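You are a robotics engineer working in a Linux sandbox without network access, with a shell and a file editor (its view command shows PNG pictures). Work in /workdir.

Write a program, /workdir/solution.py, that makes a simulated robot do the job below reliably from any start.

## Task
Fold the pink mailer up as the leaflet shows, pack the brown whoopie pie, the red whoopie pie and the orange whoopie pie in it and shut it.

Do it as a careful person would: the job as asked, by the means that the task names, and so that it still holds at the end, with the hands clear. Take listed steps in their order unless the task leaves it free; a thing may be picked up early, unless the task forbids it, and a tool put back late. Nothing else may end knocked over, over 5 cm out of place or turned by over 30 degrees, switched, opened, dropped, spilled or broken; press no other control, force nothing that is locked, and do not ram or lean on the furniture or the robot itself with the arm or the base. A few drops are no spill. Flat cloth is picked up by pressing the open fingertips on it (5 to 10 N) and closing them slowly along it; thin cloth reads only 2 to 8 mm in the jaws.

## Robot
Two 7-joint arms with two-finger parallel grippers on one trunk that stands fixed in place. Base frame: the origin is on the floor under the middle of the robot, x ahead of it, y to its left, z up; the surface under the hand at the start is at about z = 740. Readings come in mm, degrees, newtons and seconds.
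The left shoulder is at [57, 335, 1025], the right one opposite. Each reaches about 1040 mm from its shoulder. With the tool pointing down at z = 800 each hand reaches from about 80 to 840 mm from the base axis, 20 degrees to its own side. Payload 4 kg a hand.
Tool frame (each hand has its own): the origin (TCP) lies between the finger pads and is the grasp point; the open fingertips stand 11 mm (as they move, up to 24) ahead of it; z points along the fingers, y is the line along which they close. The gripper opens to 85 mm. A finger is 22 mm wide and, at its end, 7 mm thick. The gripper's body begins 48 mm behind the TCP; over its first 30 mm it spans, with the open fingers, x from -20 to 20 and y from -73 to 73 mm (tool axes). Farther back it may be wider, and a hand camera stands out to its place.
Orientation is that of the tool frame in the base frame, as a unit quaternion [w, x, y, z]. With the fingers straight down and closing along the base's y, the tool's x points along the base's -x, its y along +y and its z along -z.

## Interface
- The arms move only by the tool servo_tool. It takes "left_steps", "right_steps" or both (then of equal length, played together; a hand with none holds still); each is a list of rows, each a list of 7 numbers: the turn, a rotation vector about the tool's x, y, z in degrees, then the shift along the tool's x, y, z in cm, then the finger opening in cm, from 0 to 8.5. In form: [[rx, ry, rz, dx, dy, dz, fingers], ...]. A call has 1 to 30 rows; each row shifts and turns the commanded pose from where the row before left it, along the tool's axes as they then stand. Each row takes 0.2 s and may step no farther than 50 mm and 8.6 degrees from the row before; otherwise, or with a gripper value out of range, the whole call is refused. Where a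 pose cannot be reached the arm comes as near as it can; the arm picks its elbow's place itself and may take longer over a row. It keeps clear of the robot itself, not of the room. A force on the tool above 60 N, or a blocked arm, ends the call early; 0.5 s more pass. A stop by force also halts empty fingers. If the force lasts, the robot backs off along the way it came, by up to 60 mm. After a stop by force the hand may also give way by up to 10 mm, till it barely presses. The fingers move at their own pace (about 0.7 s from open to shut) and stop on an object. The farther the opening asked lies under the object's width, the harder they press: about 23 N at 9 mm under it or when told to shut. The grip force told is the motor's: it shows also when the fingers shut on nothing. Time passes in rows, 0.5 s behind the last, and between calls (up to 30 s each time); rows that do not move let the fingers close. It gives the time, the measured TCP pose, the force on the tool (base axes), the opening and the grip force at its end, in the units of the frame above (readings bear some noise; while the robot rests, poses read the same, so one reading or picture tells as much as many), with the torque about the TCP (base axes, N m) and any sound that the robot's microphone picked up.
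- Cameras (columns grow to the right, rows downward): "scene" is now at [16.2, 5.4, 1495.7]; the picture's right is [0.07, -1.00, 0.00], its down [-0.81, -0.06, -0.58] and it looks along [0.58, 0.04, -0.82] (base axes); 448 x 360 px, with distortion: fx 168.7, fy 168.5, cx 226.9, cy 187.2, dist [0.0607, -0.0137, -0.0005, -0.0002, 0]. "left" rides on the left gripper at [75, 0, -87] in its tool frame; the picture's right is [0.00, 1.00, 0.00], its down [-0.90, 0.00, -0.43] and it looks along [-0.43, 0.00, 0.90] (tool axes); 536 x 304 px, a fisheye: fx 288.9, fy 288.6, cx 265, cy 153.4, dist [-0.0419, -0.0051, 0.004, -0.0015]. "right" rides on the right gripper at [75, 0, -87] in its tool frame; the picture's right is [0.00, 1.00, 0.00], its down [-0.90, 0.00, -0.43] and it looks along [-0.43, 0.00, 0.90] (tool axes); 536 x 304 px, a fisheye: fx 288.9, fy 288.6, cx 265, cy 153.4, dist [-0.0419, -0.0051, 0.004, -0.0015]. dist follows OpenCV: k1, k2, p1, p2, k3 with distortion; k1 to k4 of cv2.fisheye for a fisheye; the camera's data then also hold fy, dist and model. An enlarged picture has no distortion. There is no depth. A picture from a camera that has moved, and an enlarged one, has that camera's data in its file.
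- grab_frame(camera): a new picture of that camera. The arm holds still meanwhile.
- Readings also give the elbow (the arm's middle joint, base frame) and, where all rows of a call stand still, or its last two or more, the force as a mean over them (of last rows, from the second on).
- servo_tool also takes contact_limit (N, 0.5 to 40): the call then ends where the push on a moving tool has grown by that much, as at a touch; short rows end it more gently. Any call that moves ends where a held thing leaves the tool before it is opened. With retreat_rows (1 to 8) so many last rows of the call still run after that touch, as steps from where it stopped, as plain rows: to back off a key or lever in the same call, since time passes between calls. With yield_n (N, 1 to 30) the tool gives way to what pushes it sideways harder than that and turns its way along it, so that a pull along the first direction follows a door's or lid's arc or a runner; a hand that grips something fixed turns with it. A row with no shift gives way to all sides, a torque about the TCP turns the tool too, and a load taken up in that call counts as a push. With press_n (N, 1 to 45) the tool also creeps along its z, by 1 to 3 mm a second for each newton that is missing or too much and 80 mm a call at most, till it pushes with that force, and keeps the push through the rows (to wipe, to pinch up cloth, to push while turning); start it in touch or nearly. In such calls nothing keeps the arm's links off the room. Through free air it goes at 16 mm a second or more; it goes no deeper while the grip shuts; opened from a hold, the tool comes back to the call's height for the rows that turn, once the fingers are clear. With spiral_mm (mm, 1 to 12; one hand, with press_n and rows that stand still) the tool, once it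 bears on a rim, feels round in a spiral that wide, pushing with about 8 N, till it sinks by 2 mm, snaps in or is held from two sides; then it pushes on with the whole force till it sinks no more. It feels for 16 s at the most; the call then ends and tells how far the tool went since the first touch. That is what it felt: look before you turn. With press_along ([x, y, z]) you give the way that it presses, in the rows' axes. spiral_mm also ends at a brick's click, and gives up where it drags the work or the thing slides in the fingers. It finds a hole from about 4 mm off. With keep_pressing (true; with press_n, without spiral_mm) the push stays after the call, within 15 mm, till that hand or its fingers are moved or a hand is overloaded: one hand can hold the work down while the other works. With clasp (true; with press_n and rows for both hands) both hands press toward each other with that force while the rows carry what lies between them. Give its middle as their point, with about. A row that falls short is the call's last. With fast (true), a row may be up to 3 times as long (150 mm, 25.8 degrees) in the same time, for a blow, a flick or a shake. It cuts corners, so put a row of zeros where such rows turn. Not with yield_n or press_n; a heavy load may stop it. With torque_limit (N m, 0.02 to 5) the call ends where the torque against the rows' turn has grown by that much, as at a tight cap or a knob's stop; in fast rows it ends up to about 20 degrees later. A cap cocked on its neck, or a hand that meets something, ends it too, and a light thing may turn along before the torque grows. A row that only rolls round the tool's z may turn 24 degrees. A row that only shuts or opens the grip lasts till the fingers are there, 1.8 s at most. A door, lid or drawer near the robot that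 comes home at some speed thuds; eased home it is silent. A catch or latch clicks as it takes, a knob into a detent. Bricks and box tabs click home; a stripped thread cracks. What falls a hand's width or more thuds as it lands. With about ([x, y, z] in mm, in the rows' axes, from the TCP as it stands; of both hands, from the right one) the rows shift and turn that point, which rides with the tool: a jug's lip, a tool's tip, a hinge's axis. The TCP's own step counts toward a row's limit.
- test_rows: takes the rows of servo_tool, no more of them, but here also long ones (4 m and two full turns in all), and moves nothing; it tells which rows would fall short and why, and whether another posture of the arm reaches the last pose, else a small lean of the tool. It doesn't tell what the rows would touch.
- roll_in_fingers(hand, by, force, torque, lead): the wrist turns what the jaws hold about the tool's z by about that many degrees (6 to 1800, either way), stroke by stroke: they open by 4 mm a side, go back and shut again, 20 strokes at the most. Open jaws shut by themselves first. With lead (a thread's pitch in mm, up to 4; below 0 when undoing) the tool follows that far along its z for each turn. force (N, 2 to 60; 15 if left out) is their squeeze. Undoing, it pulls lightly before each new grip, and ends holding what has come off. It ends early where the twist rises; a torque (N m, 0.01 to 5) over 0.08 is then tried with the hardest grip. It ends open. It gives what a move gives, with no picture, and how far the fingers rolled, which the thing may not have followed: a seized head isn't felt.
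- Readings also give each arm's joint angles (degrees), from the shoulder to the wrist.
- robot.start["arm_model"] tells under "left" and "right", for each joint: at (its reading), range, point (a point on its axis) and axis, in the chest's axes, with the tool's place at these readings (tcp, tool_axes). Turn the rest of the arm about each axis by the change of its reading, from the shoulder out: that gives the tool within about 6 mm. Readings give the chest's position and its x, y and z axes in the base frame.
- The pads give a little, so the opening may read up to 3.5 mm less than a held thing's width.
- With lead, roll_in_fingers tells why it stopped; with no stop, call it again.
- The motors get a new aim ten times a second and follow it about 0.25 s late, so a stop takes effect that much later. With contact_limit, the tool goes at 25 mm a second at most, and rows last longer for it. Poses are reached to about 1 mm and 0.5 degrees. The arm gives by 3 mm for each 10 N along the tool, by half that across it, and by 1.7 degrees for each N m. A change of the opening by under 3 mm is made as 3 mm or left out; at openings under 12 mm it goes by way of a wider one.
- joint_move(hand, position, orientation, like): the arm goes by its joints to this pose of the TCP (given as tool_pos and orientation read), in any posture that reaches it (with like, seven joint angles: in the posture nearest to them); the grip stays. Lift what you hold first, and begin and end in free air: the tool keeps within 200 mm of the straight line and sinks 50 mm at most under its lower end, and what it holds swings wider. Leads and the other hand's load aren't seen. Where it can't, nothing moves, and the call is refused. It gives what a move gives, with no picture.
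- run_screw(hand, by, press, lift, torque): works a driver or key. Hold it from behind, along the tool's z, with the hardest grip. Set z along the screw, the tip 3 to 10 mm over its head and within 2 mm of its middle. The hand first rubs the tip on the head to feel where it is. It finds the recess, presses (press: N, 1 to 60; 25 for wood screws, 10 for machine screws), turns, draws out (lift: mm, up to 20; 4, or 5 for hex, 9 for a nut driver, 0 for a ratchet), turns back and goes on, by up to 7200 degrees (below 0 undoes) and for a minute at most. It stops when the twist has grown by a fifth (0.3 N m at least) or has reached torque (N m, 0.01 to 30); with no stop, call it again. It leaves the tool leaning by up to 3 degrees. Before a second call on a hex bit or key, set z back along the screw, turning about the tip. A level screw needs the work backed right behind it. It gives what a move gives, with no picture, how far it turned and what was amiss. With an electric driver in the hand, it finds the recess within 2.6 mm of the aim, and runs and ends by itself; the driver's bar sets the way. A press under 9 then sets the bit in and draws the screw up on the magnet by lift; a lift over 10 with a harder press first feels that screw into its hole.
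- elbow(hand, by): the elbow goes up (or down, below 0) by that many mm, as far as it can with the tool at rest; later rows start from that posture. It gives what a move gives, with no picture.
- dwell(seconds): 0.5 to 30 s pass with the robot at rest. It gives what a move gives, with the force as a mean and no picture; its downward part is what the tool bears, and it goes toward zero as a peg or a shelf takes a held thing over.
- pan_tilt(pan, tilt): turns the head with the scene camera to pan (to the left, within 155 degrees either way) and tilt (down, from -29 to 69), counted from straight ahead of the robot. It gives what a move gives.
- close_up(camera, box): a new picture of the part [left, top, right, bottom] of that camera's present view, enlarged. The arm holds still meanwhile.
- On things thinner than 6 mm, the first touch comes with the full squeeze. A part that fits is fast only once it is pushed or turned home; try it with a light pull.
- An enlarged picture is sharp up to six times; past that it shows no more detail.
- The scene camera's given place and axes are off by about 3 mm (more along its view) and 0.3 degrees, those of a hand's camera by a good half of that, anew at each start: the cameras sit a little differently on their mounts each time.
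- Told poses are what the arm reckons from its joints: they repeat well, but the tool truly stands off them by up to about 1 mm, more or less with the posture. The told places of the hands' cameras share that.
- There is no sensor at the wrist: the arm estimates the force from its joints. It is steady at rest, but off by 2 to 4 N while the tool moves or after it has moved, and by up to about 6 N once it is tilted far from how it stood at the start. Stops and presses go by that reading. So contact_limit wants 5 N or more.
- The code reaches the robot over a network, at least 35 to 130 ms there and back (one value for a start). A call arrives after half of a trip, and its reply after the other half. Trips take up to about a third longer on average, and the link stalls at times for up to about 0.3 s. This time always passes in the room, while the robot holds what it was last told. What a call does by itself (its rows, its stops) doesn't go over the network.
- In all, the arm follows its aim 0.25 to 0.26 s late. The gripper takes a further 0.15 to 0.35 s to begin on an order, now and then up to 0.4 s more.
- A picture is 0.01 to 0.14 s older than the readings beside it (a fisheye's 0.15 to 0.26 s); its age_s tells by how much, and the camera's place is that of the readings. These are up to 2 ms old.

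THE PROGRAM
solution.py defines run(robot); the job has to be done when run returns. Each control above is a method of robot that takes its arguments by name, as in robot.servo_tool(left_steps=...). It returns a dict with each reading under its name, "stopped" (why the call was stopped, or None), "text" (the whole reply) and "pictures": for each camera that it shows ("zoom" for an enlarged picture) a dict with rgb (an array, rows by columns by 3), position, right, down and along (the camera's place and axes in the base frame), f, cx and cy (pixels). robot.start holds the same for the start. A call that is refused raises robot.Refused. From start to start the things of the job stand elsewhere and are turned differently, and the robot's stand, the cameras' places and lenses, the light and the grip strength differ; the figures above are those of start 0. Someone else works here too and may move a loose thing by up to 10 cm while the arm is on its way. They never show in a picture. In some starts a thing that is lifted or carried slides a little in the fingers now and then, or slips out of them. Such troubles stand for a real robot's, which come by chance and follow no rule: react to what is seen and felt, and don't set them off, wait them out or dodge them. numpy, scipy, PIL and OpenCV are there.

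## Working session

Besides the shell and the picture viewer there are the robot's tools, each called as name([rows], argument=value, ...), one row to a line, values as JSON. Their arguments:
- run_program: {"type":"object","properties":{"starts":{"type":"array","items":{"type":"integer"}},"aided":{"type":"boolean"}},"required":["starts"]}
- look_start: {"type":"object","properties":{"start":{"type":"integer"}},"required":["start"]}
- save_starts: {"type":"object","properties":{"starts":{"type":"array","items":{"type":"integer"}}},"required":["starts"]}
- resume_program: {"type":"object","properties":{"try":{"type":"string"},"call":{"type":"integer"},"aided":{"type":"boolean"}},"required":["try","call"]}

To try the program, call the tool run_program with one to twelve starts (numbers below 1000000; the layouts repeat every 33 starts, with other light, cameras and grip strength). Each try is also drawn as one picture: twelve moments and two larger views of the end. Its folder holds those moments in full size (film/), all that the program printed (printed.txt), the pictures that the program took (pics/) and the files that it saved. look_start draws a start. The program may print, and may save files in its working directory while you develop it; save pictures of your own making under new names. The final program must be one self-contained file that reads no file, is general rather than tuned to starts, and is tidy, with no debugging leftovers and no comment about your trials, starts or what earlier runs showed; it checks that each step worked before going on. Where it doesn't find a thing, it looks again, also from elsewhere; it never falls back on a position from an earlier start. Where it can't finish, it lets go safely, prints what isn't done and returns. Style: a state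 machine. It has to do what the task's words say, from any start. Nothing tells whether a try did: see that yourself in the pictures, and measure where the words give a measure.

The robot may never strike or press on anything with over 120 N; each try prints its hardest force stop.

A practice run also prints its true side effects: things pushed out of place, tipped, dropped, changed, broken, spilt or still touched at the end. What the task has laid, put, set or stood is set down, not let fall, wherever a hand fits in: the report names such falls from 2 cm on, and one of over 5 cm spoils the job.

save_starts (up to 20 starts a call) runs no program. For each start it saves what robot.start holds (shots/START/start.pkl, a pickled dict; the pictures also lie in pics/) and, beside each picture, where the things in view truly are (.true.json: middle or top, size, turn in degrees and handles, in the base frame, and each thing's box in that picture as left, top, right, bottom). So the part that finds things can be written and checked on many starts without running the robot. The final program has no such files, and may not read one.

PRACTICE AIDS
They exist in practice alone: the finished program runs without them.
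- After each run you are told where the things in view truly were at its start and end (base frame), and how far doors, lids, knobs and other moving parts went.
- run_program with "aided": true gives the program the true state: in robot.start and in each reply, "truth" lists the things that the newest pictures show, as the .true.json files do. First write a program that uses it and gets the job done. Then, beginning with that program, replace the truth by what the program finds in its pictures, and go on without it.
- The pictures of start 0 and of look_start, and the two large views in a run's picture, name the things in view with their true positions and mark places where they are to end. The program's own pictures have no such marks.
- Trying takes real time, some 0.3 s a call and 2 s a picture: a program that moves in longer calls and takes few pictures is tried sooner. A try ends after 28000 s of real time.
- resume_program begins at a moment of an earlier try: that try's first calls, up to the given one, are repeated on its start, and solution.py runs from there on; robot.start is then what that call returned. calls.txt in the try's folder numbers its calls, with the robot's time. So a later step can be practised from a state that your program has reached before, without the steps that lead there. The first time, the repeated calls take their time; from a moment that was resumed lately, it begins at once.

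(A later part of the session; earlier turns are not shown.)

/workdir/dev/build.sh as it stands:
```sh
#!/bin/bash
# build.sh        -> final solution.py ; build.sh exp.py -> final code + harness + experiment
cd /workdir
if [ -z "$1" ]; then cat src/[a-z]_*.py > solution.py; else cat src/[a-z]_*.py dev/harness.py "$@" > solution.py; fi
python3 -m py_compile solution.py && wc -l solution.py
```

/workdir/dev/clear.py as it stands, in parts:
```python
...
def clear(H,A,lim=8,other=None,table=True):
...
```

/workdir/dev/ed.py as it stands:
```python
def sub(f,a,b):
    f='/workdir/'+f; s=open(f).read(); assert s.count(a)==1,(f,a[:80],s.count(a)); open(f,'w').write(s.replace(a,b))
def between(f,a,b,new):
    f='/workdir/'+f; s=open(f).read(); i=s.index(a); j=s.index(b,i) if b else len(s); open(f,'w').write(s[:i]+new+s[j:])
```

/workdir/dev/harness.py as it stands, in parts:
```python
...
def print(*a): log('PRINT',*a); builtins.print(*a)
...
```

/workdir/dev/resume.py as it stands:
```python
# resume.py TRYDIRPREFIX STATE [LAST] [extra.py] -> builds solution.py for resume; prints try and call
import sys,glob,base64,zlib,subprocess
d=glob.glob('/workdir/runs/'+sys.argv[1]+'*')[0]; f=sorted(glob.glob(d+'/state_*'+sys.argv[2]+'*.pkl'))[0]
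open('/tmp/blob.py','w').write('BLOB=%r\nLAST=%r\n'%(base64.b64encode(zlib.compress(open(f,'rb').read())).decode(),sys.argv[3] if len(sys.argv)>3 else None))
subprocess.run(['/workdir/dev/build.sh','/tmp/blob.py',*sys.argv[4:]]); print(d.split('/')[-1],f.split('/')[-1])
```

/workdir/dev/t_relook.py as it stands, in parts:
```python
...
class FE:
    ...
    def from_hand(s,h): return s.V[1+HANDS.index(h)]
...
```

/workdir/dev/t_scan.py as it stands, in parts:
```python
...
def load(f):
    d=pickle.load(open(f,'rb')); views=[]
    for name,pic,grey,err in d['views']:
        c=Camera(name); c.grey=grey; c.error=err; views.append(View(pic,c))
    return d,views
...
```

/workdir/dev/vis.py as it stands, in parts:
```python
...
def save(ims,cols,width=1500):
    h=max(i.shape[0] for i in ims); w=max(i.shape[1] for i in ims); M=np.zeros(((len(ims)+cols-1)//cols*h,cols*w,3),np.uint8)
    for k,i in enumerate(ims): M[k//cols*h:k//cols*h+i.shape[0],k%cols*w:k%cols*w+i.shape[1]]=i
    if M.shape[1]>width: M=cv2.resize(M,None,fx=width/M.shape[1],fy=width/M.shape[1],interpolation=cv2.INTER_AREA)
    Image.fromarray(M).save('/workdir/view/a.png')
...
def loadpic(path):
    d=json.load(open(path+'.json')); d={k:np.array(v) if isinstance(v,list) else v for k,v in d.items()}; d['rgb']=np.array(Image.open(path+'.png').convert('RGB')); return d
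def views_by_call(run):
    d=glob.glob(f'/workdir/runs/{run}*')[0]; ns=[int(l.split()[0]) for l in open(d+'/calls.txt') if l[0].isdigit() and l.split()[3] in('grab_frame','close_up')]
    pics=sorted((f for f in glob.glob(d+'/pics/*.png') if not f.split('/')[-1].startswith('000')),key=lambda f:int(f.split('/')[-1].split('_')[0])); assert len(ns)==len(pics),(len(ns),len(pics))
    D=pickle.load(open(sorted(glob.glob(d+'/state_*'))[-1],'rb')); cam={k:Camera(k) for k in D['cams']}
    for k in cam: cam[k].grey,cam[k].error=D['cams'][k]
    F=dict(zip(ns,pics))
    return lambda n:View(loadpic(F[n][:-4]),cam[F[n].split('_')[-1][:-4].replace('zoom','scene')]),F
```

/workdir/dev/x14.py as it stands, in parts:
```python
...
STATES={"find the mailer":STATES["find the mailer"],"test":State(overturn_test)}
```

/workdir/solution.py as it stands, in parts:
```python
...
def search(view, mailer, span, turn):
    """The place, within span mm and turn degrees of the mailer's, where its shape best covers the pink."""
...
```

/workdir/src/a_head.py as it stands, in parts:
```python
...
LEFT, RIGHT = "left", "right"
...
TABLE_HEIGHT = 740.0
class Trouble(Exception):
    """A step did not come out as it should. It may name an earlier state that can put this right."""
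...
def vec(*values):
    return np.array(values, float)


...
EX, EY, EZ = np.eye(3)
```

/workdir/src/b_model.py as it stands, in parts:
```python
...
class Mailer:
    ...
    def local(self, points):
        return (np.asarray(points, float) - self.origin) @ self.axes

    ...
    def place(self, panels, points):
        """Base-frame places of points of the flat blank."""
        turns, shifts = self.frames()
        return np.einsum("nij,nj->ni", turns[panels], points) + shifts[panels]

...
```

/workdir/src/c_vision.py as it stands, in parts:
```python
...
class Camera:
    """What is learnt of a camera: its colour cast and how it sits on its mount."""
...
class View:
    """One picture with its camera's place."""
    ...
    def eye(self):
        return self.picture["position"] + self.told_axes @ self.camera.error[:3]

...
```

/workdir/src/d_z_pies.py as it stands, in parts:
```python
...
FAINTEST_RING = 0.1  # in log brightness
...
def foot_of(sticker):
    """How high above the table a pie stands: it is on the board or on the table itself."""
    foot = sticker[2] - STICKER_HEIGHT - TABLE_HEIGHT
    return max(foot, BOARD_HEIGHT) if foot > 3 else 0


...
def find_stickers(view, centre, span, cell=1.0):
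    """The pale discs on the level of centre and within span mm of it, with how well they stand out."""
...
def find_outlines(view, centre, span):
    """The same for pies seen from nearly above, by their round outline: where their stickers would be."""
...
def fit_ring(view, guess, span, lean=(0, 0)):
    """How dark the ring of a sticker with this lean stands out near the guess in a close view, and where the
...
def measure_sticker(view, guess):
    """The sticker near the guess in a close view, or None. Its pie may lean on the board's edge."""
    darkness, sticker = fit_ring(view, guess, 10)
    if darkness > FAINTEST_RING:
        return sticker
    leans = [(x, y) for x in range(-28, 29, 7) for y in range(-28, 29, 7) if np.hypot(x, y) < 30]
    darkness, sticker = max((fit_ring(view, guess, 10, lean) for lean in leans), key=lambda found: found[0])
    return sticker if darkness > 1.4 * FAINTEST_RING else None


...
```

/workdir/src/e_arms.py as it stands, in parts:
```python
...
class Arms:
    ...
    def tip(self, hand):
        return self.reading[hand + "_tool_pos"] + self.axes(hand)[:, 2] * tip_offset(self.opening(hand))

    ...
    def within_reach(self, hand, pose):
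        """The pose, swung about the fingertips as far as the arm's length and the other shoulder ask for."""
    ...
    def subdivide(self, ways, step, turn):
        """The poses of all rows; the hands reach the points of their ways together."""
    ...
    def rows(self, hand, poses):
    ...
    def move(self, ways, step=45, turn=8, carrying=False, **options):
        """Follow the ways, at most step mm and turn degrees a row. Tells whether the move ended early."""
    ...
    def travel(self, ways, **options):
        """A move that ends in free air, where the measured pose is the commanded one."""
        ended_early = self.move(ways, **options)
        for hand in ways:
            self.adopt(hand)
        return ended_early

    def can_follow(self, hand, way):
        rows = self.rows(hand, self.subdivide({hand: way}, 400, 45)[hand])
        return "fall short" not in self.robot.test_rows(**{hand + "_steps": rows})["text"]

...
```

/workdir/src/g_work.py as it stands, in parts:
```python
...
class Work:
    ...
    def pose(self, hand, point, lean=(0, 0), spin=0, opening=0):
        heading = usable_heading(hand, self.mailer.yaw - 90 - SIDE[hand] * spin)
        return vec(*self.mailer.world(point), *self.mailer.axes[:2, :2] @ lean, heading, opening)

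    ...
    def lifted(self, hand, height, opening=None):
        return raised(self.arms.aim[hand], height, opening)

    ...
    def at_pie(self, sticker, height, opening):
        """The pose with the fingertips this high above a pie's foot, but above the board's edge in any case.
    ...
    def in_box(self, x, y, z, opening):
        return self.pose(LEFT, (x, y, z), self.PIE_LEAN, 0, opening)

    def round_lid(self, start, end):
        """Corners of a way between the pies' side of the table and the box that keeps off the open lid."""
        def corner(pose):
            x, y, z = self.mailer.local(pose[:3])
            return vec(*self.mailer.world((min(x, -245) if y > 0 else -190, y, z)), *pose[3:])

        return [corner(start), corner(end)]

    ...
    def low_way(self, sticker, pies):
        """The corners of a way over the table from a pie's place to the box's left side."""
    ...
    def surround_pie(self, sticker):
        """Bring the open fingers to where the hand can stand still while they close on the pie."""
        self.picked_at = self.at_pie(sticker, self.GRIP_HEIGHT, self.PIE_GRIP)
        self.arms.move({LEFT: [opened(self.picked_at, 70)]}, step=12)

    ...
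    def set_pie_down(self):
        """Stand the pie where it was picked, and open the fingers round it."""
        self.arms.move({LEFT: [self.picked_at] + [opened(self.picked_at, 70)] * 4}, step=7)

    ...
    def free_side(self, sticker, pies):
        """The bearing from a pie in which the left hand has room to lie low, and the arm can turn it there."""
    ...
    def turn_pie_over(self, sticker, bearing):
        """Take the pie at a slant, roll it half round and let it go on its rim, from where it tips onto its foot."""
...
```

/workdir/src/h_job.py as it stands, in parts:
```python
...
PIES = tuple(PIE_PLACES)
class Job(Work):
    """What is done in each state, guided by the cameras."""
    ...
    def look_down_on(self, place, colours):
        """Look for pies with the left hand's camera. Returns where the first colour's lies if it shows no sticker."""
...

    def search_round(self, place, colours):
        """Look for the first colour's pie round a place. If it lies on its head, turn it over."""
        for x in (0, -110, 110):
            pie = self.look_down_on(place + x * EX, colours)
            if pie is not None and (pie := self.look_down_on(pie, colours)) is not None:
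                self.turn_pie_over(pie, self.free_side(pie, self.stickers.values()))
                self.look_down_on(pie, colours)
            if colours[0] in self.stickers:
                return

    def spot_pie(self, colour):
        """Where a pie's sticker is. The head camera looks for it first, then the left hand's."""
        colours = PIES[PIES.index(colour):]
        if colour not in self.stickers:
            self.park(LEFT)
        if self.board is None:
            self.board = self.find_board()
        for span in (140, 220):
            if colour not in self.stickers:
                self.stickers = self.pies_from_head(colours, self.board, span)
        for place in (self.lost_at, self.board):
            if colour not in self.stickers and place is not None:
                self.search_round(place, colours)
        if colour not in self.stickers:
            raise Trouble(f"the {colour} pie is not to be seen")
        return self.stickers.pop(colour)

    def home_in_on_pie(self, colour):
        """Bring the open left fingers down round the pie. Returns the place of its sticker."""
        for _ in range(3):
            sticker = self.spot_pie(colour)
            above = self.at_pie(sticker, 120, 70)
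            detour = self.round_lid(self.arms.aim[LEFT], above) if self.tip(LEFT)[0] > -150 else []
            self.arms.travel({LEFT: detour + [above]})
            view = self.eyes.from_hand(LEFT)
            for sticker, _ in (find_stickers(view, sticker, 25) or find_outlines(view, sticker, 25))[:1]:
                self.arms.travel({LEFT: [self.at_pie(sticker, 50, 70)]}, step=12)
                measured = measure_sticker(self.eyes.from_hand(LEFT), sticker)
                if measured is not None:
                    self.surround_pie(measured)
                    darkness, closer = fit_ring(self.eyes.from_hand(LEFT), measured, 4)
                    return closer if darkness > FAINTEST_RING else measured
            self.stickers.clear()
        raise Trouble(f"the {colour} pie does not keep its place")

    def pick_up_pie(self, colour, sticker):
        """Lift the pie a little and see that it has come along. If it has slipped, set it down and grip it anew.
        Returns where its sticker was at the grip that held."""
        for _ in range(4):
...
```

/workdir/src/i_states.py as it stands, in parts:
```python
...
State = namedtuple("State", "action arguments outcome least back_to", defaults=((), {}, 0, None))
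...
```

View /workdir/view/a.png

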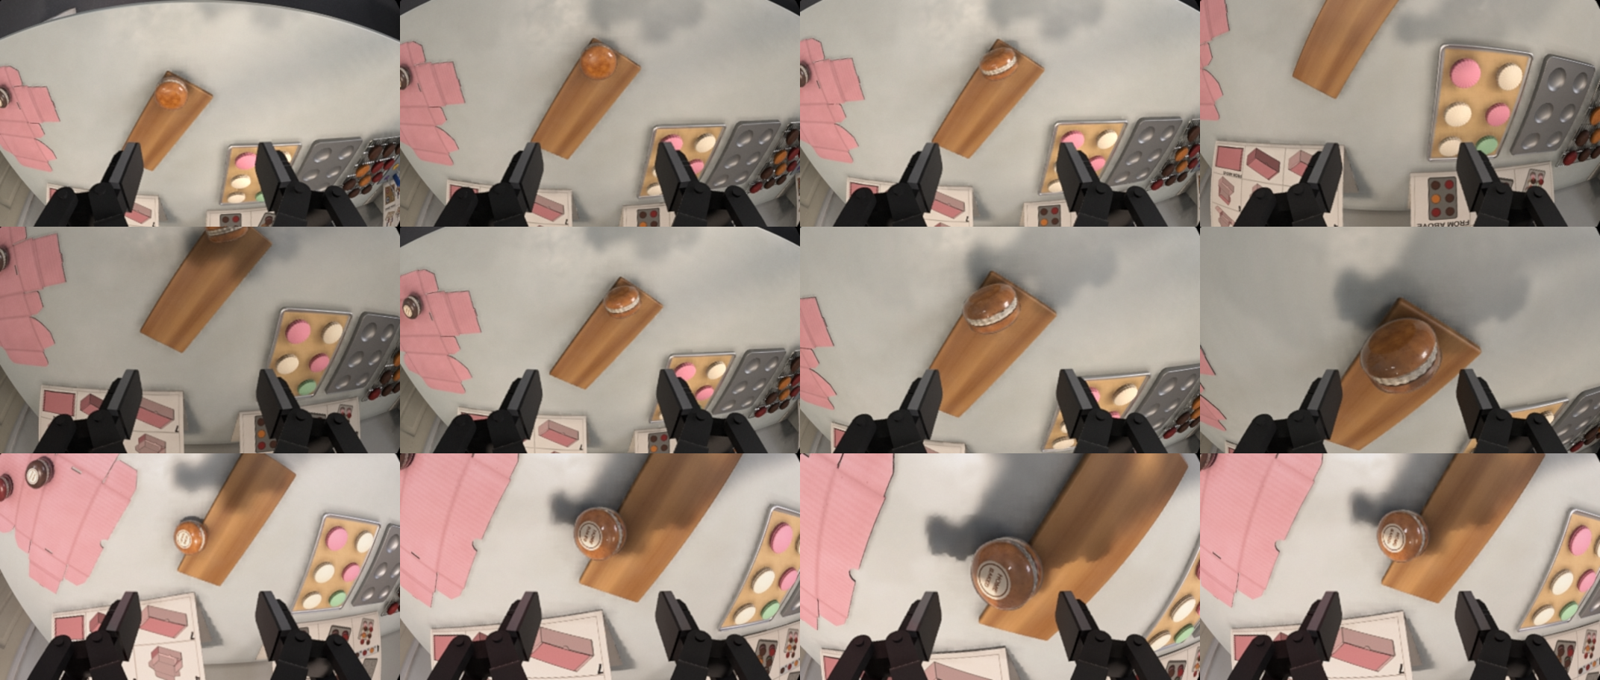

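```bash
cd /workdir; python3 - <<'E'
import sys; sys.path.insert(0,'dev')
from ed import *
sub('src/e_arms.py','''        rows = self.rows(hand, self.subdivide({hand: way}, 400, 45)[hand])
''','''        rows = self.rows(hand, self.subdivide({hand: [self.within_reach(hand, pose) for pose in way]}, 400, 45)[hand])
''')
sub('src/d_z_pies.py','[(x, y) for x in range(-28, 29, 7) for y in range(-28, 29, 7) if np.hypot(x, y) < 30]','[(x, y) for x in range(-35, 36, 7) for y in range(-35, 36, 7) if 0 < np.hypot(x, y) < 40]')
between('src/h_job.py','    def search_round','    def spot_pie','''    def search_round(self, place, colours):
        """Look for the first colour's pie round a place. If it shows no sticker, turn it over till it does."""
        for x in (0, -110, 110):
            pie = self.look_down_on(place + x * EX, colours)
            for _ in range(4):
                if pie is not None and (pie := self.look_down_on(pie, colours)) is not None:
                    self.turn_pie_over(pie, self.free_side(pie, self.stickers.values()))
            if colours[0] in self.stickers:
                return

''')
between('src/h_job.py','    def spot_pie','        if colour not in self.stickers:\n            self.park','''    def spot_pie(self, colours):
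        """Where the first colour's sticker is. The head camera looks for it first, then the left hand's."""
        colour = colours[0]
''')
between('src/h_job.py','    def home_in_on_pie','        raise Trouble(f"the {colour} pie does not keep','''    def home_in_on_pie(self, colour):
        """Bring the open left fingers down round the pie. Returns the place of its sticker."""
        colours = PIES[PIES.index(colour):]
        for _ in range(3):
            sticker = self.spot_pie(colours)
            above = self.at_pie(sticker, 120, 70)
            detour = self.round_lid(self.arms.aim[LEFT], above) if self.tip(LEFT)[0] > -150 else []
            self.arms.travel({LEFT: detour + [above]})
            view = self.eyes.from_hand(LEFT)
            finds = find_stickers(view, sticker, 25) or find_outlines(view, sticker, 25)
            if finds:
                self.arms.travel({LEFT: [self.at_pie(finds[0][0], 50, 70)]}, step=12)
                measured = measure_sticker(self.eyes.from_hand(LEFT), finds[0][0])
                if measured is not None:
                    self.surround_pie(measured)
                    darkness, closer = fit_ring(self.eyes.from_hand(LEFT), measured, 4)
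                    return closer if darkness > FAINTEST_RING else measured
            self.stickers.clear()
            if finds:
                self.search_round(sticker, colours)
''')
E
cat > dev/t_tilt.py <<'E'
from vis import *
def cam(run):
    D=pickle.load(open(sorted(glob.glob(f'/workdir/runs/{run}/state_*'))[-1],'rb')); c=Camera('left'); c.grey,c.error=D['cams']['left']; return c
for run,lo,hi,truth in (('103_start30',209,230,(671,53,763)),('103_start9',213,240,(541,227,776))):
    last=None
    for f in sorted(glob.glob(f'/workdir/runs/{run}/pics/*_left.png')):
        n=int(f.split('/')[-1][:3])
        if not lo<=n<=hi: continue
        v=View(loadpic(f[:-4]),cam(run)); t=vec(*truth)+19.5*EZ
        if v.eye[2]>1010: continue
        if v.eye[2]>930:
            F=find_stickers(v,t,25); O=find_outlines(v,t,25); print(run,n,'stickers',[s-t for s,_ in F],'outlines',[s-t for s,_ in O]); last=(F or O or [(t,0)])[0][0]; continue
        t0=time.time(); m=measure_sticker(v,last); print(run,n,'   measured',None if m is None else m-t,'%.1fs'%(time.time()-t0))
        R=[(fit_ring(v,last,sp,(x,y)),x,y,sp) for sp in (16,) for x in range(-49,0,7) for y in range(-42,8,7)]; b=max(R,key=lambda r:r[0][0]); print('     wide',round(b[0][0],2),b[0][1]-t,b[1:])
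E
python3 dev/t_tilt.py
```

```text
103_start30 210 stickers [] outlines []
103_start30 212    measured None 7.8s
     wide 0.22 [-5.66  1.88  0.42] (-14, -35, 16)
103_start30 218 stickers [] outlines [array([3., 0., 0.])]
103_start30 220    measured None 7.5s
     wide 0.24 [-4.68  1.84  0.2 ] (-14, -35, 16)
103_start30 226 stickers [] outlines [array([-1.5, -1.5,  0. ])]
103_start9 214 stickers [] outlines [array([-7.5,  0. ,  0. ])]
103_start9 216    measured None 7.6s
     wide 0.03 [ -1.23  16.98 -14.06] (-14, -28, 16)
103_start9 222 stickers [] outlines [array([-7.5,  0. ,  0. ])]
103_start9 224    measured None 7.4s
     wide 0.03 [ -2.36  18.11 -13.18] (-14, -28, 16)
103_start9 229 stickers [] outlines [array([-7.5,  0. ,  0. ])]
103_start9 232    measured None 7.5s
     wide 0.03 [ -2.77  17.77 -14.17] (-14, -28, 16)
```

```bash
cd /workdir; python3 - <<'E'
import sys; sys.path.insert(0,'dev')
from ed import *
sub('src/d_z_pies.py','''    darkness, sticker = max((fit_ring(view, guess, 10, lean) for lean in leans), key=lambda found: found[0])
''','''    fits = [fit_ring(view, guess + 0.2 * vec(*lean, 0), 10, lean) for lean in leans]
    darkness, sticker = max(fits, key=lambda found: found[0])
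''')
E
sed -i '/R=\[(fit_ring/d' dev/t_tilt.py; sed -i "s/(('103_start30',209,230,(671,53,763)),/(('102_start18',115,125,(746,249,762)),('102_start9',65,72,(656,108,762)),('102_start57',65,76,(638,293,762)),('103_start30',209,222,(671,53,763)),/; s/213,240/213,217/" dev/t_tilt.py; python3 dev/t_tilt.py; dev/build.sh dev/x14.py
```

```text
102_start18 120 stickers [array([-5.,  2.,  0.])] outlines [array([ 1.5, -1.5,  0. ])]
102_start18 123    measured [-6.11 -1.56  2.17] 8.1s
102_start9 69 stickers [array([-3., -5.,  0.])] outlines [array([9. , 1.5, 0. ])]
102_start9 71    measured [1.7  2.77 0.14] 8.3s
102_start57 73 stickers [array([-6.,  5.,  0.])] outlines [array([3. , 1.5, 0. ])]
102_start57 75    measured [-2.59 -2.08 -1.11] 7.8s
103_start30 210 stickers [] outlines []
103_start30 212    measured [-5.71  1.88  0.6 ] 7.9s
103_start30 218 stickers [] outlines [array([3., 0., 0.])]
103_start30 220    measured [-4.71  1.87  0.13] 7.9s
103_start9 214 stickers [] outlines [array([-7.5,  0. ,  0. ])]
103_start9 216    measured None 7.6s
2149 solution.py
```

run_program(starts=[9,18,30], aided=true)

```text
start 9: the program ran to its end; ended at 316 s after 186 calls; force stops 0; side effects: none; picture: runs/104_start9/film.png
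truly, at the start (base frame, mm): pink mailer middle [566.0, -262.0, 742.0], turned -91.0 degrees; brown whoopie pie middle [705.0, 147.0, 766.0], turned 134.0 degrees; pink mailer inside top [570.0, -262.0, 743.0], turned -91.0 degrees; red whoopie pie middle [634.0, 192.0, 766.0], turned 148.0 degrees; orange whoopie pie middle [563.0, 237.0, 766.0], turned 162.0 degrees; pink mailer front wall middle [485.0, -260.0, 742.0], turned to -0.0 degrees (shut 90.0, open 0.0); pink mailer left front ear middle [489.0, -138.0, 742.0], turned to -0.0 degrees (shut 90.0, open 0.0); pink mailer left outer wall middle [568.0, -129.0, 742.0], turned to -0.0 degrees (shut 90.0, open 0.0); pink mailer left wall top middle [569.0, -97.0, 742.0], turned to -0.0 degrees (shut 90.0, open 0.0); pink mailer back wall middle [646.0, -263.0, 742.0], turned to -0.0 degrees (shut 90.0, open 0.0); pink mailer left inner wall middle [569.0, -65.0, 742.0], turned to -0.0 degrees (shut 90.0, open 0.0); pink mailer left back ear middle [647.0, -141.0, 742.0], turned to 0.0 degrees (shut 90.0, open 0.0); pink mailer right front ear middle [484.0, -383.0, 742.0], turned to -0.0 degrees (shut 90.0, open 0.0); pink mailer right outer wall middle [563.0, -394.0, 742.0], turned to -0.0 degrees (shut 90.0, open 0.0); pink mailer right back ear middle [643.0, -385.0, 742.0], turned to -0.0 degrees (shut 90.0, open 0.0); serving board middle [634.0, 192.0, 745.0], turned 148.0 degrees
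truly, at the end (base frame, mm): pink mailer middle [566.0, -262.0, 741.0], turned -91.0 degrees; brown whoopie pie middle [529.0, -200.0, 759.0], turned 133.0 degrees; pink mailer inside top [570.0, -262.0, 743.0], turned -91.0 degrees; red whoopie pie middle [536.0, -319.0, 759.0], turned 114.0 degrees; orange whoopie pie middle [503.0, -260.0, 760.0], turned 156.0 degrees; pink mailer front wall middle [485.0, -260.0, 742.0], turned to 0.0 degrees (shut 90.0, open 0.0); pink mailer left front ear middle [489.0, -138.0, 742.0], turned to -0.0 degrees (shut 90.0, open 0.0); pink mailer right front ear middle [484.0, -383.0, 742.0], turned to 0.0 degrees (shut 90.0, open 0.0); pink mailer back wall middle [646.0, -263.0, 742.0], turned to 0.0 degrees (shut 90.0, open 0.0); pink mailer left outer wall middle [568.0, -129.0, 742.0], turned to 0.0 degrees (shut 90.0, open 0.0); pink mailer right outer wall middle [563.0, -394.0, 742.0], turned to 0.0 degrees (shut 90.0, open 0.0); pink mailer left wall top middle [569.0, -97.0, 742.0], turned to -0.0 degrees (shut 90.0, open 0.0); pink mailer right wall top middle [563.0, -426.0, 742.0], turned to -0.0 degrees (shut 90.0, open 0.0); pink mailer left back ear middle [647.0, -141.0, 742.0], turned to 0.0 degrees (shut 90.0, open 0.0); pink mailer right back ear middle [643.0, -385.0, 742.0], turned to 0.0 degrees (shut 90.0, open 0.0); pink mailer left inner wall middle [569.0, -65.0, 742.0], turned to -0.0 degrees (shut 90.0, open 0.0)
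truly, parts that move: pink mailer front wall turns from 90 (shut) to 0 (open) degrees: -0 at the start, -0 to -0 on the way, 0 at the end; pink mailer left front ear turns from 90 (shut) to 0 (open) degrees: -0 at the start, -0 to -0 on the way, -0 at the end; pink mailer left outer wall turns from 90 (shut) to 0 (open) degrees: -0 at the start, -0 to -0 on the way, 0 at the end; pink mailer left wall top turns from 90 (shut) to 0 (open) degrees: -0 at the start, -0 to -0 on the way, -0 at the end; pink mailer back wall turns from 90 (shut) to 0 (open) degrees: -0 at the start, -0 to -0 on the way, 0 at the end; pink mailer left inner wall turns from 90 (shut) to 0 (open) degrees: -0 at the start, -0 to -0 on the way, -0 at the end; pink mailer left back ear turns from 90 (shut) to 0 (open) degrees: 0 at the start, 0 to 0 on the way, 0 at the end; pink mailer right front ear turns from 90 (shut) to 0 (open) degrees: -0 at the start, -0 to -0 on the way, 0 at the end
brown ok; red ok; orange ok;

start 18: the program ran to its end; ended at 335 s after 183 calls; force stops 0; side effects: none; picture: runs/104_start18/film.png
truly, at the start (base frame, mm): pink mailer middle [574.0, -105.0, 742.0], turned -84.0 degrees; brown whoopie pie middle [844.0, 196.0, 766.0], turned 170.0 degrees; pink mailer inside top [578.0, -105.0, 743.0], turned -84.0 degrees; red whoopie pie middle [760.0, 190.0, 766.0], turned -176.0 degrees; orange whoopie pie middle [677.0, 184.0, 766.0], turned -162.0 degrees; pink mailer right front ear middle [509.0, -236.0, 742.0], turned to -0.0 degrees (shut 90.0, open 0.0); pink mailer front wall middle [494.0, -114.0, 742.0], turned to -0.0 degrees (shut 90.0, open 0.0); pink mailer right outer wall middle [589.0, -237.0, 742.0],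 turned to 0.0 degrees (shut 90.0, open 0.0); pink mailer right wall top middle [592.0, -269.0, 742.0], turned to -0.0 degrees (shut 90.0, open 0.0); pink mailer right inner wall middle [596.0, -300.0, 742.0], turned to -0.0 degrees (shut 90.0, open 0.0); pink mailer right back ear middle [666.0, -218.0, 742.0], turned to -0.0 degrees (shut 90.0, open 0.0); pink mailer back wall middle [654.0, -96.0, 742.0], turned to -0.0 degrees (shut 90.0, open 0.0); pink mailer left front ear middle [482.0, 8.0, 742.0], turned to -0.0 degrees (shut 90.0, open 0.0); pink mailer left outer wall middle [559.0, 27.0, 742.0], turned to 0.0 degrees (shut 90.0, open 0.0); pink mailer left inner wall middle [552.0, 90.0, 742.0], turned to -0.0 degrees (shut 90.0, open 0.0); pink mailer right lid wing middle [746.0, -200.0, 742.0], turned to -0.0 degrees (shut 90.0, open 0.0)
truly, at the end (base frame, mm): pink mailer middle [573.0, -110.0, 741.0], turned -88.0 degrees; brown whoopie pie middle [556.0, -200.0, 759.0], turned -132.0 degrees; pink mailer inside top [577.0, -110.0, 743.0], turned -88.0 degrees; red whoopie pie middle [746.0, 242.0, 763.0], turned 174.0 degrees; orange whoopie pie middle [528.0, -260.0, 759.0], turned -159.0 degrees; pink mailer right front ear middle [499.0, -235.0, 742.0], turned to -0.0 degrees (shut 90.0, open 0.0); pink mailer right outer wall middle [578.0, -242.0, 741.0], turned to -0.0 degrees (shut 90.0, open 0.0); pink mailer right wall top middle [579.0, -274.0, 741.0], turned to -0.0 degrees (shut 90.0, open 0.0); pink mailer right inner wall middle [581.0, -306.0, 741.0], turned to 0.0 degrees (shut 90.0, open 0.0); pink mailer right back ear middle [657.0, -229.0, 742.0], turned to 0.0 degrees (shut 90.0, open 0.0); pink mailer front wall middle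 [492.0, -113.0, 742.0], turned to 0.0 degrees (shut 90.0, open 0.0); pink mailer back wall middle [653.0, -106.0, 742.0], turned to 0.0 degrees (shut 90.0, open 0.0); pink mailer right lid wing middle [737.0, -216.0, 742.0], turned to 0.0 degrees (shut 90.0, open 0.0); pink mailer lid middle [732.0, -103.0, 742.0], turned to -0.0 degrees (shut 90.0, open 0.0); pink mailer left front ear middle [489.0, 9.0, 742.0], turned to 0.0 degrees (shut 90.0, open 0.0); pink mailer left outer wall middle [567.0, 23.0, 742.0], turned to 0.0 degrees (shut 90.0, open 0.0)
truly, parts that move: pink mailer right front ear turns from 90 (shut) to 0 (open) degrees: -0 at the start, -0 to -0 on the way, -0 at the end; pink mailer front wall turns from 90 (shut) to 0 (open) degrees: -0 at the start, -0 to -0 on the way, 0 at the end; pink mailer right outer wall turns from 90 (shut) to 0 (open) degrees: 0 at the start, 0 to 0 on the way, -0 at the end; pink mailer right wall top turns from 90 (shut) to 0 (open) degrees: -0 at the start, -0 to -0 on the way, -0 at the end; pink mailer right inner wall turns from 90 (shut) to 0 (open) degrees: -0 at the start, -0 to -0 on the way, 0 at the end; pink mailer right back ear turns from 90 (shut) to 0 (open) degrees: -0 at the start, -0 to -0 on the way, 0 at the end; pink mailer back wall turns from 90 (shut) to 0 (open) degrees: -0 at the start, -0 to -0 on the way, 0 at the end; pink mailer left front ear turns from 90 (shut) to 0 (open) degrees: -0 at the start, -0 to -0 on the way, 0 at the end
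brown ok; red FAIL the red pie does not stay in the fingers; orange ok;

start 30: the program ran to its end; ended at 296 s after 178 calls; force stops 0; side effects: none; picture: runs/104_start30/film.png
truly, at the start (base frame, mm): pink mailer middle [625.0, -188.0, 742.0], turned 142.0 degrees; brown whoopie pie middle [581.0, 157.0, 766.0], turned -39.0 degrees; pink mailer inside top [623.0, -191.0, 743.0], turned 142.0 degrees; red whoopie pie middle [657.0, 121.0, 766.0], turned -25.0 degrees; orange whoopie pie middle [733.0, 85.0, 766.0], turned -11.0 degrees; pink mailer right back ear middle [480.0, -174.0, 742.0], turned to -0.0 degrees (shut 90.0, open 0.0); pink mailer right lid wing middle [437.0, -243.0, 742.0], turned to -0.0 degrees (shut 90.0, open 0.0); pink mailer back wall middle [575.0, -251.0, 742.0], turned to -0.0 degrees (shut 90.0, open 0.0); pink mailer lid middle [526.0, -313.0, 742.0], turned to -0.0 degrees (shut 90.0, open 0.0); pink mailer right outer wall middle [521.0, -106.0, 742.0], turned to 0.0 degrees (shut 90.0, open 0.0); pink mailer right wall top middle [495.0, -86.0, 742.0], turned to -0.0 degrees (shut 90.0, open 0.0); pink mailer tuck flap middle [480.0, -372.0, 741.0], turned to 0.0 degrees (shut 90.0, open 0.0); pink mailer right inner wall middle [471.0, -66.0, 742.0], turned to -0.0 degrees (shut 90.0, open 0.0); serving board middle [657.0, 121.0, 745.0], turned -25.0 degrees; berry cream round middle [670.0, 328.0, 750.0], turned 90.0 degrees; pink mailer right front ear middle [578.0, -50.0, 742.0], turned to -0.0 degrees (shut 90.0, open 0.0)
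truly, at the end (base frame, mm): pink mailer middle [625.0, -188.0, 742.0], turned 142.0 degrees; brown whoopie pie middle [533.0, -200.0, 759.0], turned -46.0 degrees; pink mailer inside top [623.0, -191.0, 743.0], turned 142.0 degrees; red whoopie pie middle [536.0, -320.0, 759.0], turned -30.0 degrees; orange whoopie pie middle [505.0, -260.0, 759.0], turned 15.0 degrees; pink mailer lid middle [526.0, -313.0, 741.0], turned to 0.0 degrees (shut 90.0, open 0.0); pink mailer right lid wing middle [437.0, -243.0, 741.0], turned to 0.0 degrees (shut 90.0, open 0.0); pink mailer back wall middle [575.0, -251.0, 741.0], turned to 0.0 degrees (shut 90.0, open 0.0); pink mailer right back ear middle [480.0, -174.0, 742.0], turned to 0.0 degrees (shut 90.0, open 0.0); pink mailer tuck flap middle [480.0, -372.0, 741.0], turned to 0.0 degrees (shut 90.0, open 0.0); pink mailer right outer wall middle [521.0, -106.0, 742.0], turned to 0.0 degrees (shut 90.0, open 0.0); pink mailer left lid wing middle [615.0, -383.0, 741.0], turned to 0.0 degrees (shut 90.0, open 0.0); pink mailer right wall top middle [495.0, -86.0, 742.0], turned to -0.0 degrees (shut 90.0, open 0.0); pink mailer left back ear middle [672.0, -325.0, 741.0], turned to 0.0 degrees (shut 90.0, open 0.0); pink mailer right inner wall middle [471.0, -66.0, 742.0], turned to -0.0 degrees (shut 90.0, open 0.0); pink mailer front wall middle [675.0, -125.0, 742.0], turned to -0.0 degrees (shut 90.0, open 0.0)
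truly, parts that move: pink mailer right back ear turns from 90 (shut) to 0 (open) degrees: -0 at the start, -0 to -0 on the way, 0 at the end; pink mailer right lid wing turns from 90 (shut) to 0 (open) degrees: -0 at the start, -0 to -0 on the way, 0 at the end; pink mailer back wall turns from 90 (shut) to 0 (open) degrees: -0 at the start, -0 to -0 on the way, 0 at the end; pink mailer lid turns from 90 (shut) to 0 (open) degrees: -0 at the start, -0 to -0 on the way, 0 at the end; pink mailer right outer wall turns from 90 (shut) to 0 (open) degrees: 0 at the start, 0 to 0 on the way, 0 at the end; pink mailer right wall top turns from 90 (shut) to 0 (open) degrees: -0 at the start, -0 to -0 on the way, -0 at the end; pink mailer tuck flap turns from 90 (shut) to 0 (open) degrees: 0 at the start, 0 to 0 on the way, 0 at the end; pink mailer right inner wall turns from 90 (shut) to 0 (open) degrees: -0 at the start, -0 to -0 on the way, -0 at the end
brown ok; red ok; orange ok;
```

```bash
cd /workdir; grep -A22 "^red mode" runs/104_start18/log.txt | cut -c1-180; cat > dev/t_lb.py <<'E'
from vis import *
V,F=views_by_call('104_start18')
ns=[n for n in F if 100<=n<=125 and F[n].endswith('left.png')]
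ims=[]
for n in ns[:8]:
    v=V(n); ims.append(v.picture['rgb']); d,s=fit_ring(v,vec(741,242,782),12); print(n,v.eye,round(d,2),s)
save(ims,4,1600)
E
python3 dev/t_lb.py
```

```text
red mode 0 [755.6 189.2 786.4]
   call 67 test_rows ['every row is in reach']
   77 t141 turn_pie_over [100]  
   down [733.1 203.4] -> [750.1 215.9] ['orange'] truth [750.0, 217.0, 766.0]
   down [750.1 215.9] -> [750.6 213.4] ['orange'] truth [750.0, 217.0, 766.0]
   call 86 test_rows ['every row is in reach']
   96 t180 turn_pie_over [100]  
   down [750.6 213.4] -> None ['orange', 'red'] truth [744.0, 246.0, 762.0]
   104 home_in_on_pie red [736.8 243.9 786.1] err [-7.2 -2.1  4.6]
   call 107 servo_tool ['stopped in row 2 (left hand): the held thing left the tool; the commanded pose is now the measured one']
   107 t200 lift_pie []  w 47.5 grip 0.3
   call 112 servo_tool ['stopped in row 2 (left hand): the held thing left the tool; the commanded pose is now the measured one']
   112 t213 lift_pie []  w 47.5 grip 0.0
red FAIL the red pie does not stay in the fingers 
   122 t239 withdraw []  
   131 home_in_on_pie orange [671.4 181.4 787.2] err [-5.6 -1.6  1.7]
   call 133 servo_tool ['stopped in row 2 (left hand): the held thing left the tool; the commanded pose is now the measured one']
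   134 t252 lift_pie []  w 47.5 grip 1.9
orange mode 1 [590.3 159.8 775.5]
   call 139 test_rows ['every row is in reach']
   148 t278 turn_pie_over [190]  
   down [576.5 143.5] -> [560.5 153. ] [] truth [564.0, 155.0, 756.0]
   down [560.5 153. ] -> [561. 155.] [] truth [564.0, 155.0, 756.0]
100 [644.1 245.7 956.2] 0.0 [751.07 238.18 760.67]
102 [643.2 250.7 886.4] 0.0 [750.55 237.94 766.41]
104 [639.6 243.7 846.5] 0.03 [740.02 254.15 783.49]
109 [640.5 243.  847.5] 0.02 [739.3  250.16 774.21]
114 [641.5 240.1 847. ] 0.02 [737.04 248.31 775.86]
```

View /workdir/view/a.png

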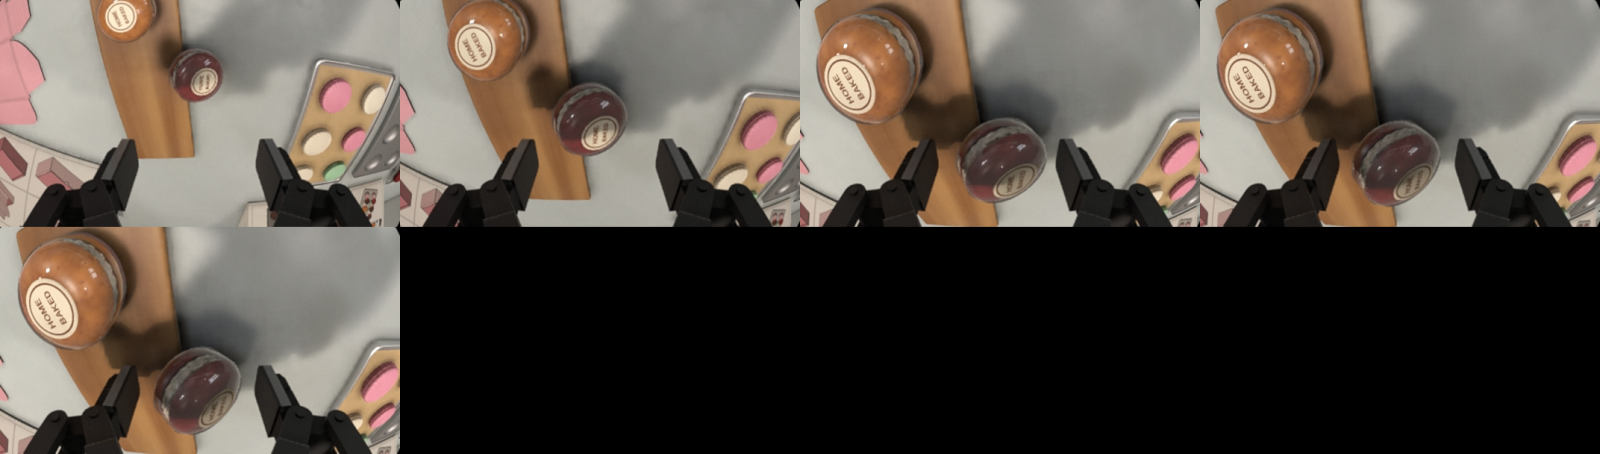

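```bash
cd /workdir; cat dev/x13.py; ls runs/096_start142/state*pack* runs/096_start147/state*pack*; cat > dev/x15.py <<'E'
_pack=Job.pack_pie
def pack_beside(self,colour):
    if not self.attempt:
        x,y={'brown':(-136,-20),'red':(-160,15),'orange':(-142,-60)}[colour]
        s=self.home_in_on_pie(colour); corners=self.low_way(s,self.stickers.values()); s=self.pick_up_pie(colour,s)
        h=self.picked_at[2]-TABLE_HEIGHT-foot_of(s)
        way=[self.in_box(*self.mailer.local(c)[:2],18+h,47.5) for c in corners]+[self.pose(LEFT,(-180,y,18+h),(-12,0),90,47.5),self.pose(LEFT,(x,y,18+h),(-12,0),90,47.5)]
        self.arms.move({LEFT:way},step=25); self.picked_at=self.pose(LEFT,(x,y,h+2),(-12,0),90,47.5); self.set_pie_down()
        self.lost_at=self.arms.tip(LEFT); self.arms.travel({LEFT:[self.lifted(LEFT,120)]})
        raise Trouble('left beside the box on purpose')
    _pack(self,colour)
for c in PIES: STATES['pack the %s pie'%c]=State(pack_beside,(c,))
E
python3 dev/resume.py 096_start142 pack_the_brown "pack the orange" dev/x15.py
```

```text
def HOOK(name,J,r):
    if 'red' in name and J.lost_at is None:
        for h in HANDS: J.arms.aim[h]=parking_pose(h); J.arms.adopt(h)
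        J.stickers.clear(); J.look(); J.lost_at=vec(585,50,800)
runs/096_start142/state_312_pack_the_brown_pie.pkl
runs/096_start142/state_338_pack_the_red_pie.pkl
runs/096_start142/state_365_pack_the_orange_pie.pkl
runs/096_start147/state_307_pack_the_brown_pie.pkl
runs/096_start147/state_333_pack_the_red_pie.pkl
runs/096_start147/state_363_pack_the_orange_pie.pkl
2132 solution.py
096_start142 state_312_pack_the_brown_pie.pkl
```

resume_program(try="096_start142", call=312, aided=true)

```text
start 142: the program ran to its end; ended at 819 s after 159 calls; force stops 0; side effects: none; picture: runs/105_start142/film.png
truly, at the start (base frame, mm): pink mailer middle [545.0, -296.0, 742.0], turned 141.0 degrees; brown whoopie pie middle [482.0, 45.0, 766.0], turned 5.0 degrees; pink mailer inside top [543.0, -299.0, 743.0], turned 141.0 degrees; red whoopie pie middle [561.0, 73.0, 766.0], turned 19.0 degrees; orange whoopie pie middle [641.0, 100.0, 766.0], turned 33.0 degrees; serving board middle [561.0, 73.0, 745.0], turned 19.0 degrees; pink mailer right front ear middle [499.0, -158.0, 742.0], turned to -0.0 degrees (shut 90.0, open 0.0); pink mailer right back ear middle [400.0, -282.0, 742.0], turned to -0.0 degrees (shut 90.0, open 0.0); pink mailer right outer wall middle [442.0, -214.0, 742.0], turned to -0.0 degrees (shut 90.0, open 0.0); pink mailer back wall middle [495.0, -359.0, 742.0], turned to -0.0 degrees (shut 90.0, open 0.0); pink mailer right inner wall middle [392.0, -174.0, 742.0], turned to -0.0 degrees (shut 90.0, open 0.0); pink mailer right wall top middle [416.0, -194.0, 742.0], turned to -0.0 degrees (shut 90.0, open 0.0); pink mailer right lid wing middle [357.0, -351.0, 742.0], turned to -0.0 degrees (shut 90.0, open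 0.0); pink mailer lid middle [446.0, -421.0, 742.0], turned to -0.0 degrees (shut 90.0, open 0.0); pink mailer front wall middle [595.0, -233.0, 742.0], turned to -0.0 degrees (shut 90.0, open 0.0); pink mailer left back ear middle [592.0, -434.0, 742.0], turned to 0.0 degrees (shut 90.0, open 0.0)
truly, at the end (base frame, mm): pink mailer middle [513.0, -231.0, 741.0], turned -96.0 degrees; brown whoopie pie middle [541.0, -176.0, 759.0], turned 6.0 degrees; pink mailer inside top [517.0, -231.0, 743.0], turned -96.0 degrees; red whoopie pie middle [527.0, -290.0, 759.0], turned 13.0 degrees; orange whoopie pie middle [511.0, -230.0, 759.0], turned 28.0 degrees; pink mailer lid middle [583.0, -238.0, 846.0], turned to -21.2 degrees (shut 90.0, open 0.0); pink mailer front wall middle [461.0, -226.0, 770.0], turned to 89.4 degrees (shut 90.0, open 0.0); pink mailer back wall middle [564.0, -236.0, 771.0], turned to 89.3 degrees (shut 90.0, open 0.0); pink mailer left wall top middle [523.0, -131.0, 800.0], turned to 87.3 degrees (shut 90.0, open 0.0); pink mailer right wall top middle [502.0, -331.0, 800.0], turned to 88.1 degrees (shut 90.0, open 0.0); pink mailer tuck flap middle [611.0, -241.0, 916.0], turned to 0.9 degrees (shut 90.0, open 0.0); pink mailer left inner wall middle [523.0, -135.0, 772.0], turned to 92.0 degrees (shut 90.0, open 0.0); pink mailer right inner wall middle [503.0, -327.0, 772.0], turned to 91.2 degrees (shut 90.0, open 0.0); pink mailer left front ear middle [494.0, -128.0, 769.0], turned to 89.4 degrees (shut 90.0, open 0.0); pink mailer left outer wall middle [524.0, -128.0, 771.0], turned to 89.5 degrees (shut 90.0, open 0.0); pink mailer right outer wall middle [502.0, -334.0, 771.0], turned to 89.5 degrees (shut 90.0, open 0.0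)
truly, parts that move: pink mailer right front ear turns from 90 (shut) to 0 (open) degrees: -0 at the start, -68.3 to 149.7 on the way, 89.4 at the end; pink mailer right back ear turns from 90 (shut) to 0 (open) degrees: -0 at the start, -71.8 to 146.4 on the way, 89.4 at the end; pink mailer right outer wall turns from 90 (shut) to 0 (open) degrees: -0 at the start, -0 to 90.4 on the way, 89.5 at the end; pink mailer back wall turns from 90 (shut) to 0 (open) degrees: -0 at the start, -0.4 to 159 on the way, 89.3 at the end; pink mailer right inner wall turns from 90 (shut) to 0 (open) degrees: -0 at the start, -0 to 109.9 on the way, 91.2 at the end; pink mailer right wall top turns from 90 (shut) to 0 (open) degrees: -0 at the start, -0 to 99.3 on the way, 88.1 at the end; pink mailer right lid wing turns from 90 (shut) to 0 (open) degrees: -0 at the start, -0 to 2.4 on the way, 0.8 at the end; pink mailer lid turns from 90 (shut) to 0 (open) degrees: -0 at the start, -43.2 to 10.3 on the way, -21.2 at the end
Could not pack the brown pie: left beside the box on purpose
Could not pack the red pie: left beside the box on purpose
Could not pack the orange pie: left beside the box on purpose
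```

```bash
cd /workdir; dev/build.sh; awk 'length>120{print FILENAME": "FNR}' solution.py; python3 - <<'E'
import ast,re,collections
s=open('/workdir/solution.py').read(); t=ast.parse(s)
names=set()
for n in ast.walk(t):
    if isinstance(n,(ast.FunctionDef,ast.ClassDef)): names.add(n.name)
for n in t.body:
    if isinstance(n,ast.Assign):
        for x in ast.walk(n.targets[0]):
            if isinstance(x,ast.Name): names.add(x.id)
    if isinstance(n,(ast.Import,ast.ImportFrom)):
        for a in n.names: names.add(a.asname or a.name)
w=collections.Counter(re.findall(r'\w+',s))
print('unused',[n for n in names if w[n]<2])
print([l for l in s.split('\n') if re.search(r'open\(|pickle|truth|print\(|trial|start \d|debug',l)])
E
cp solution.py dev/solution_106.py
```

```text
2019 solution.py
unused ['run']
['            print(f"Could not {name}: {trouble}")', '                print("Not done: " + "; ".join(names[index:]))', '    print("The mailer is folded up, packed and shut.")']
```

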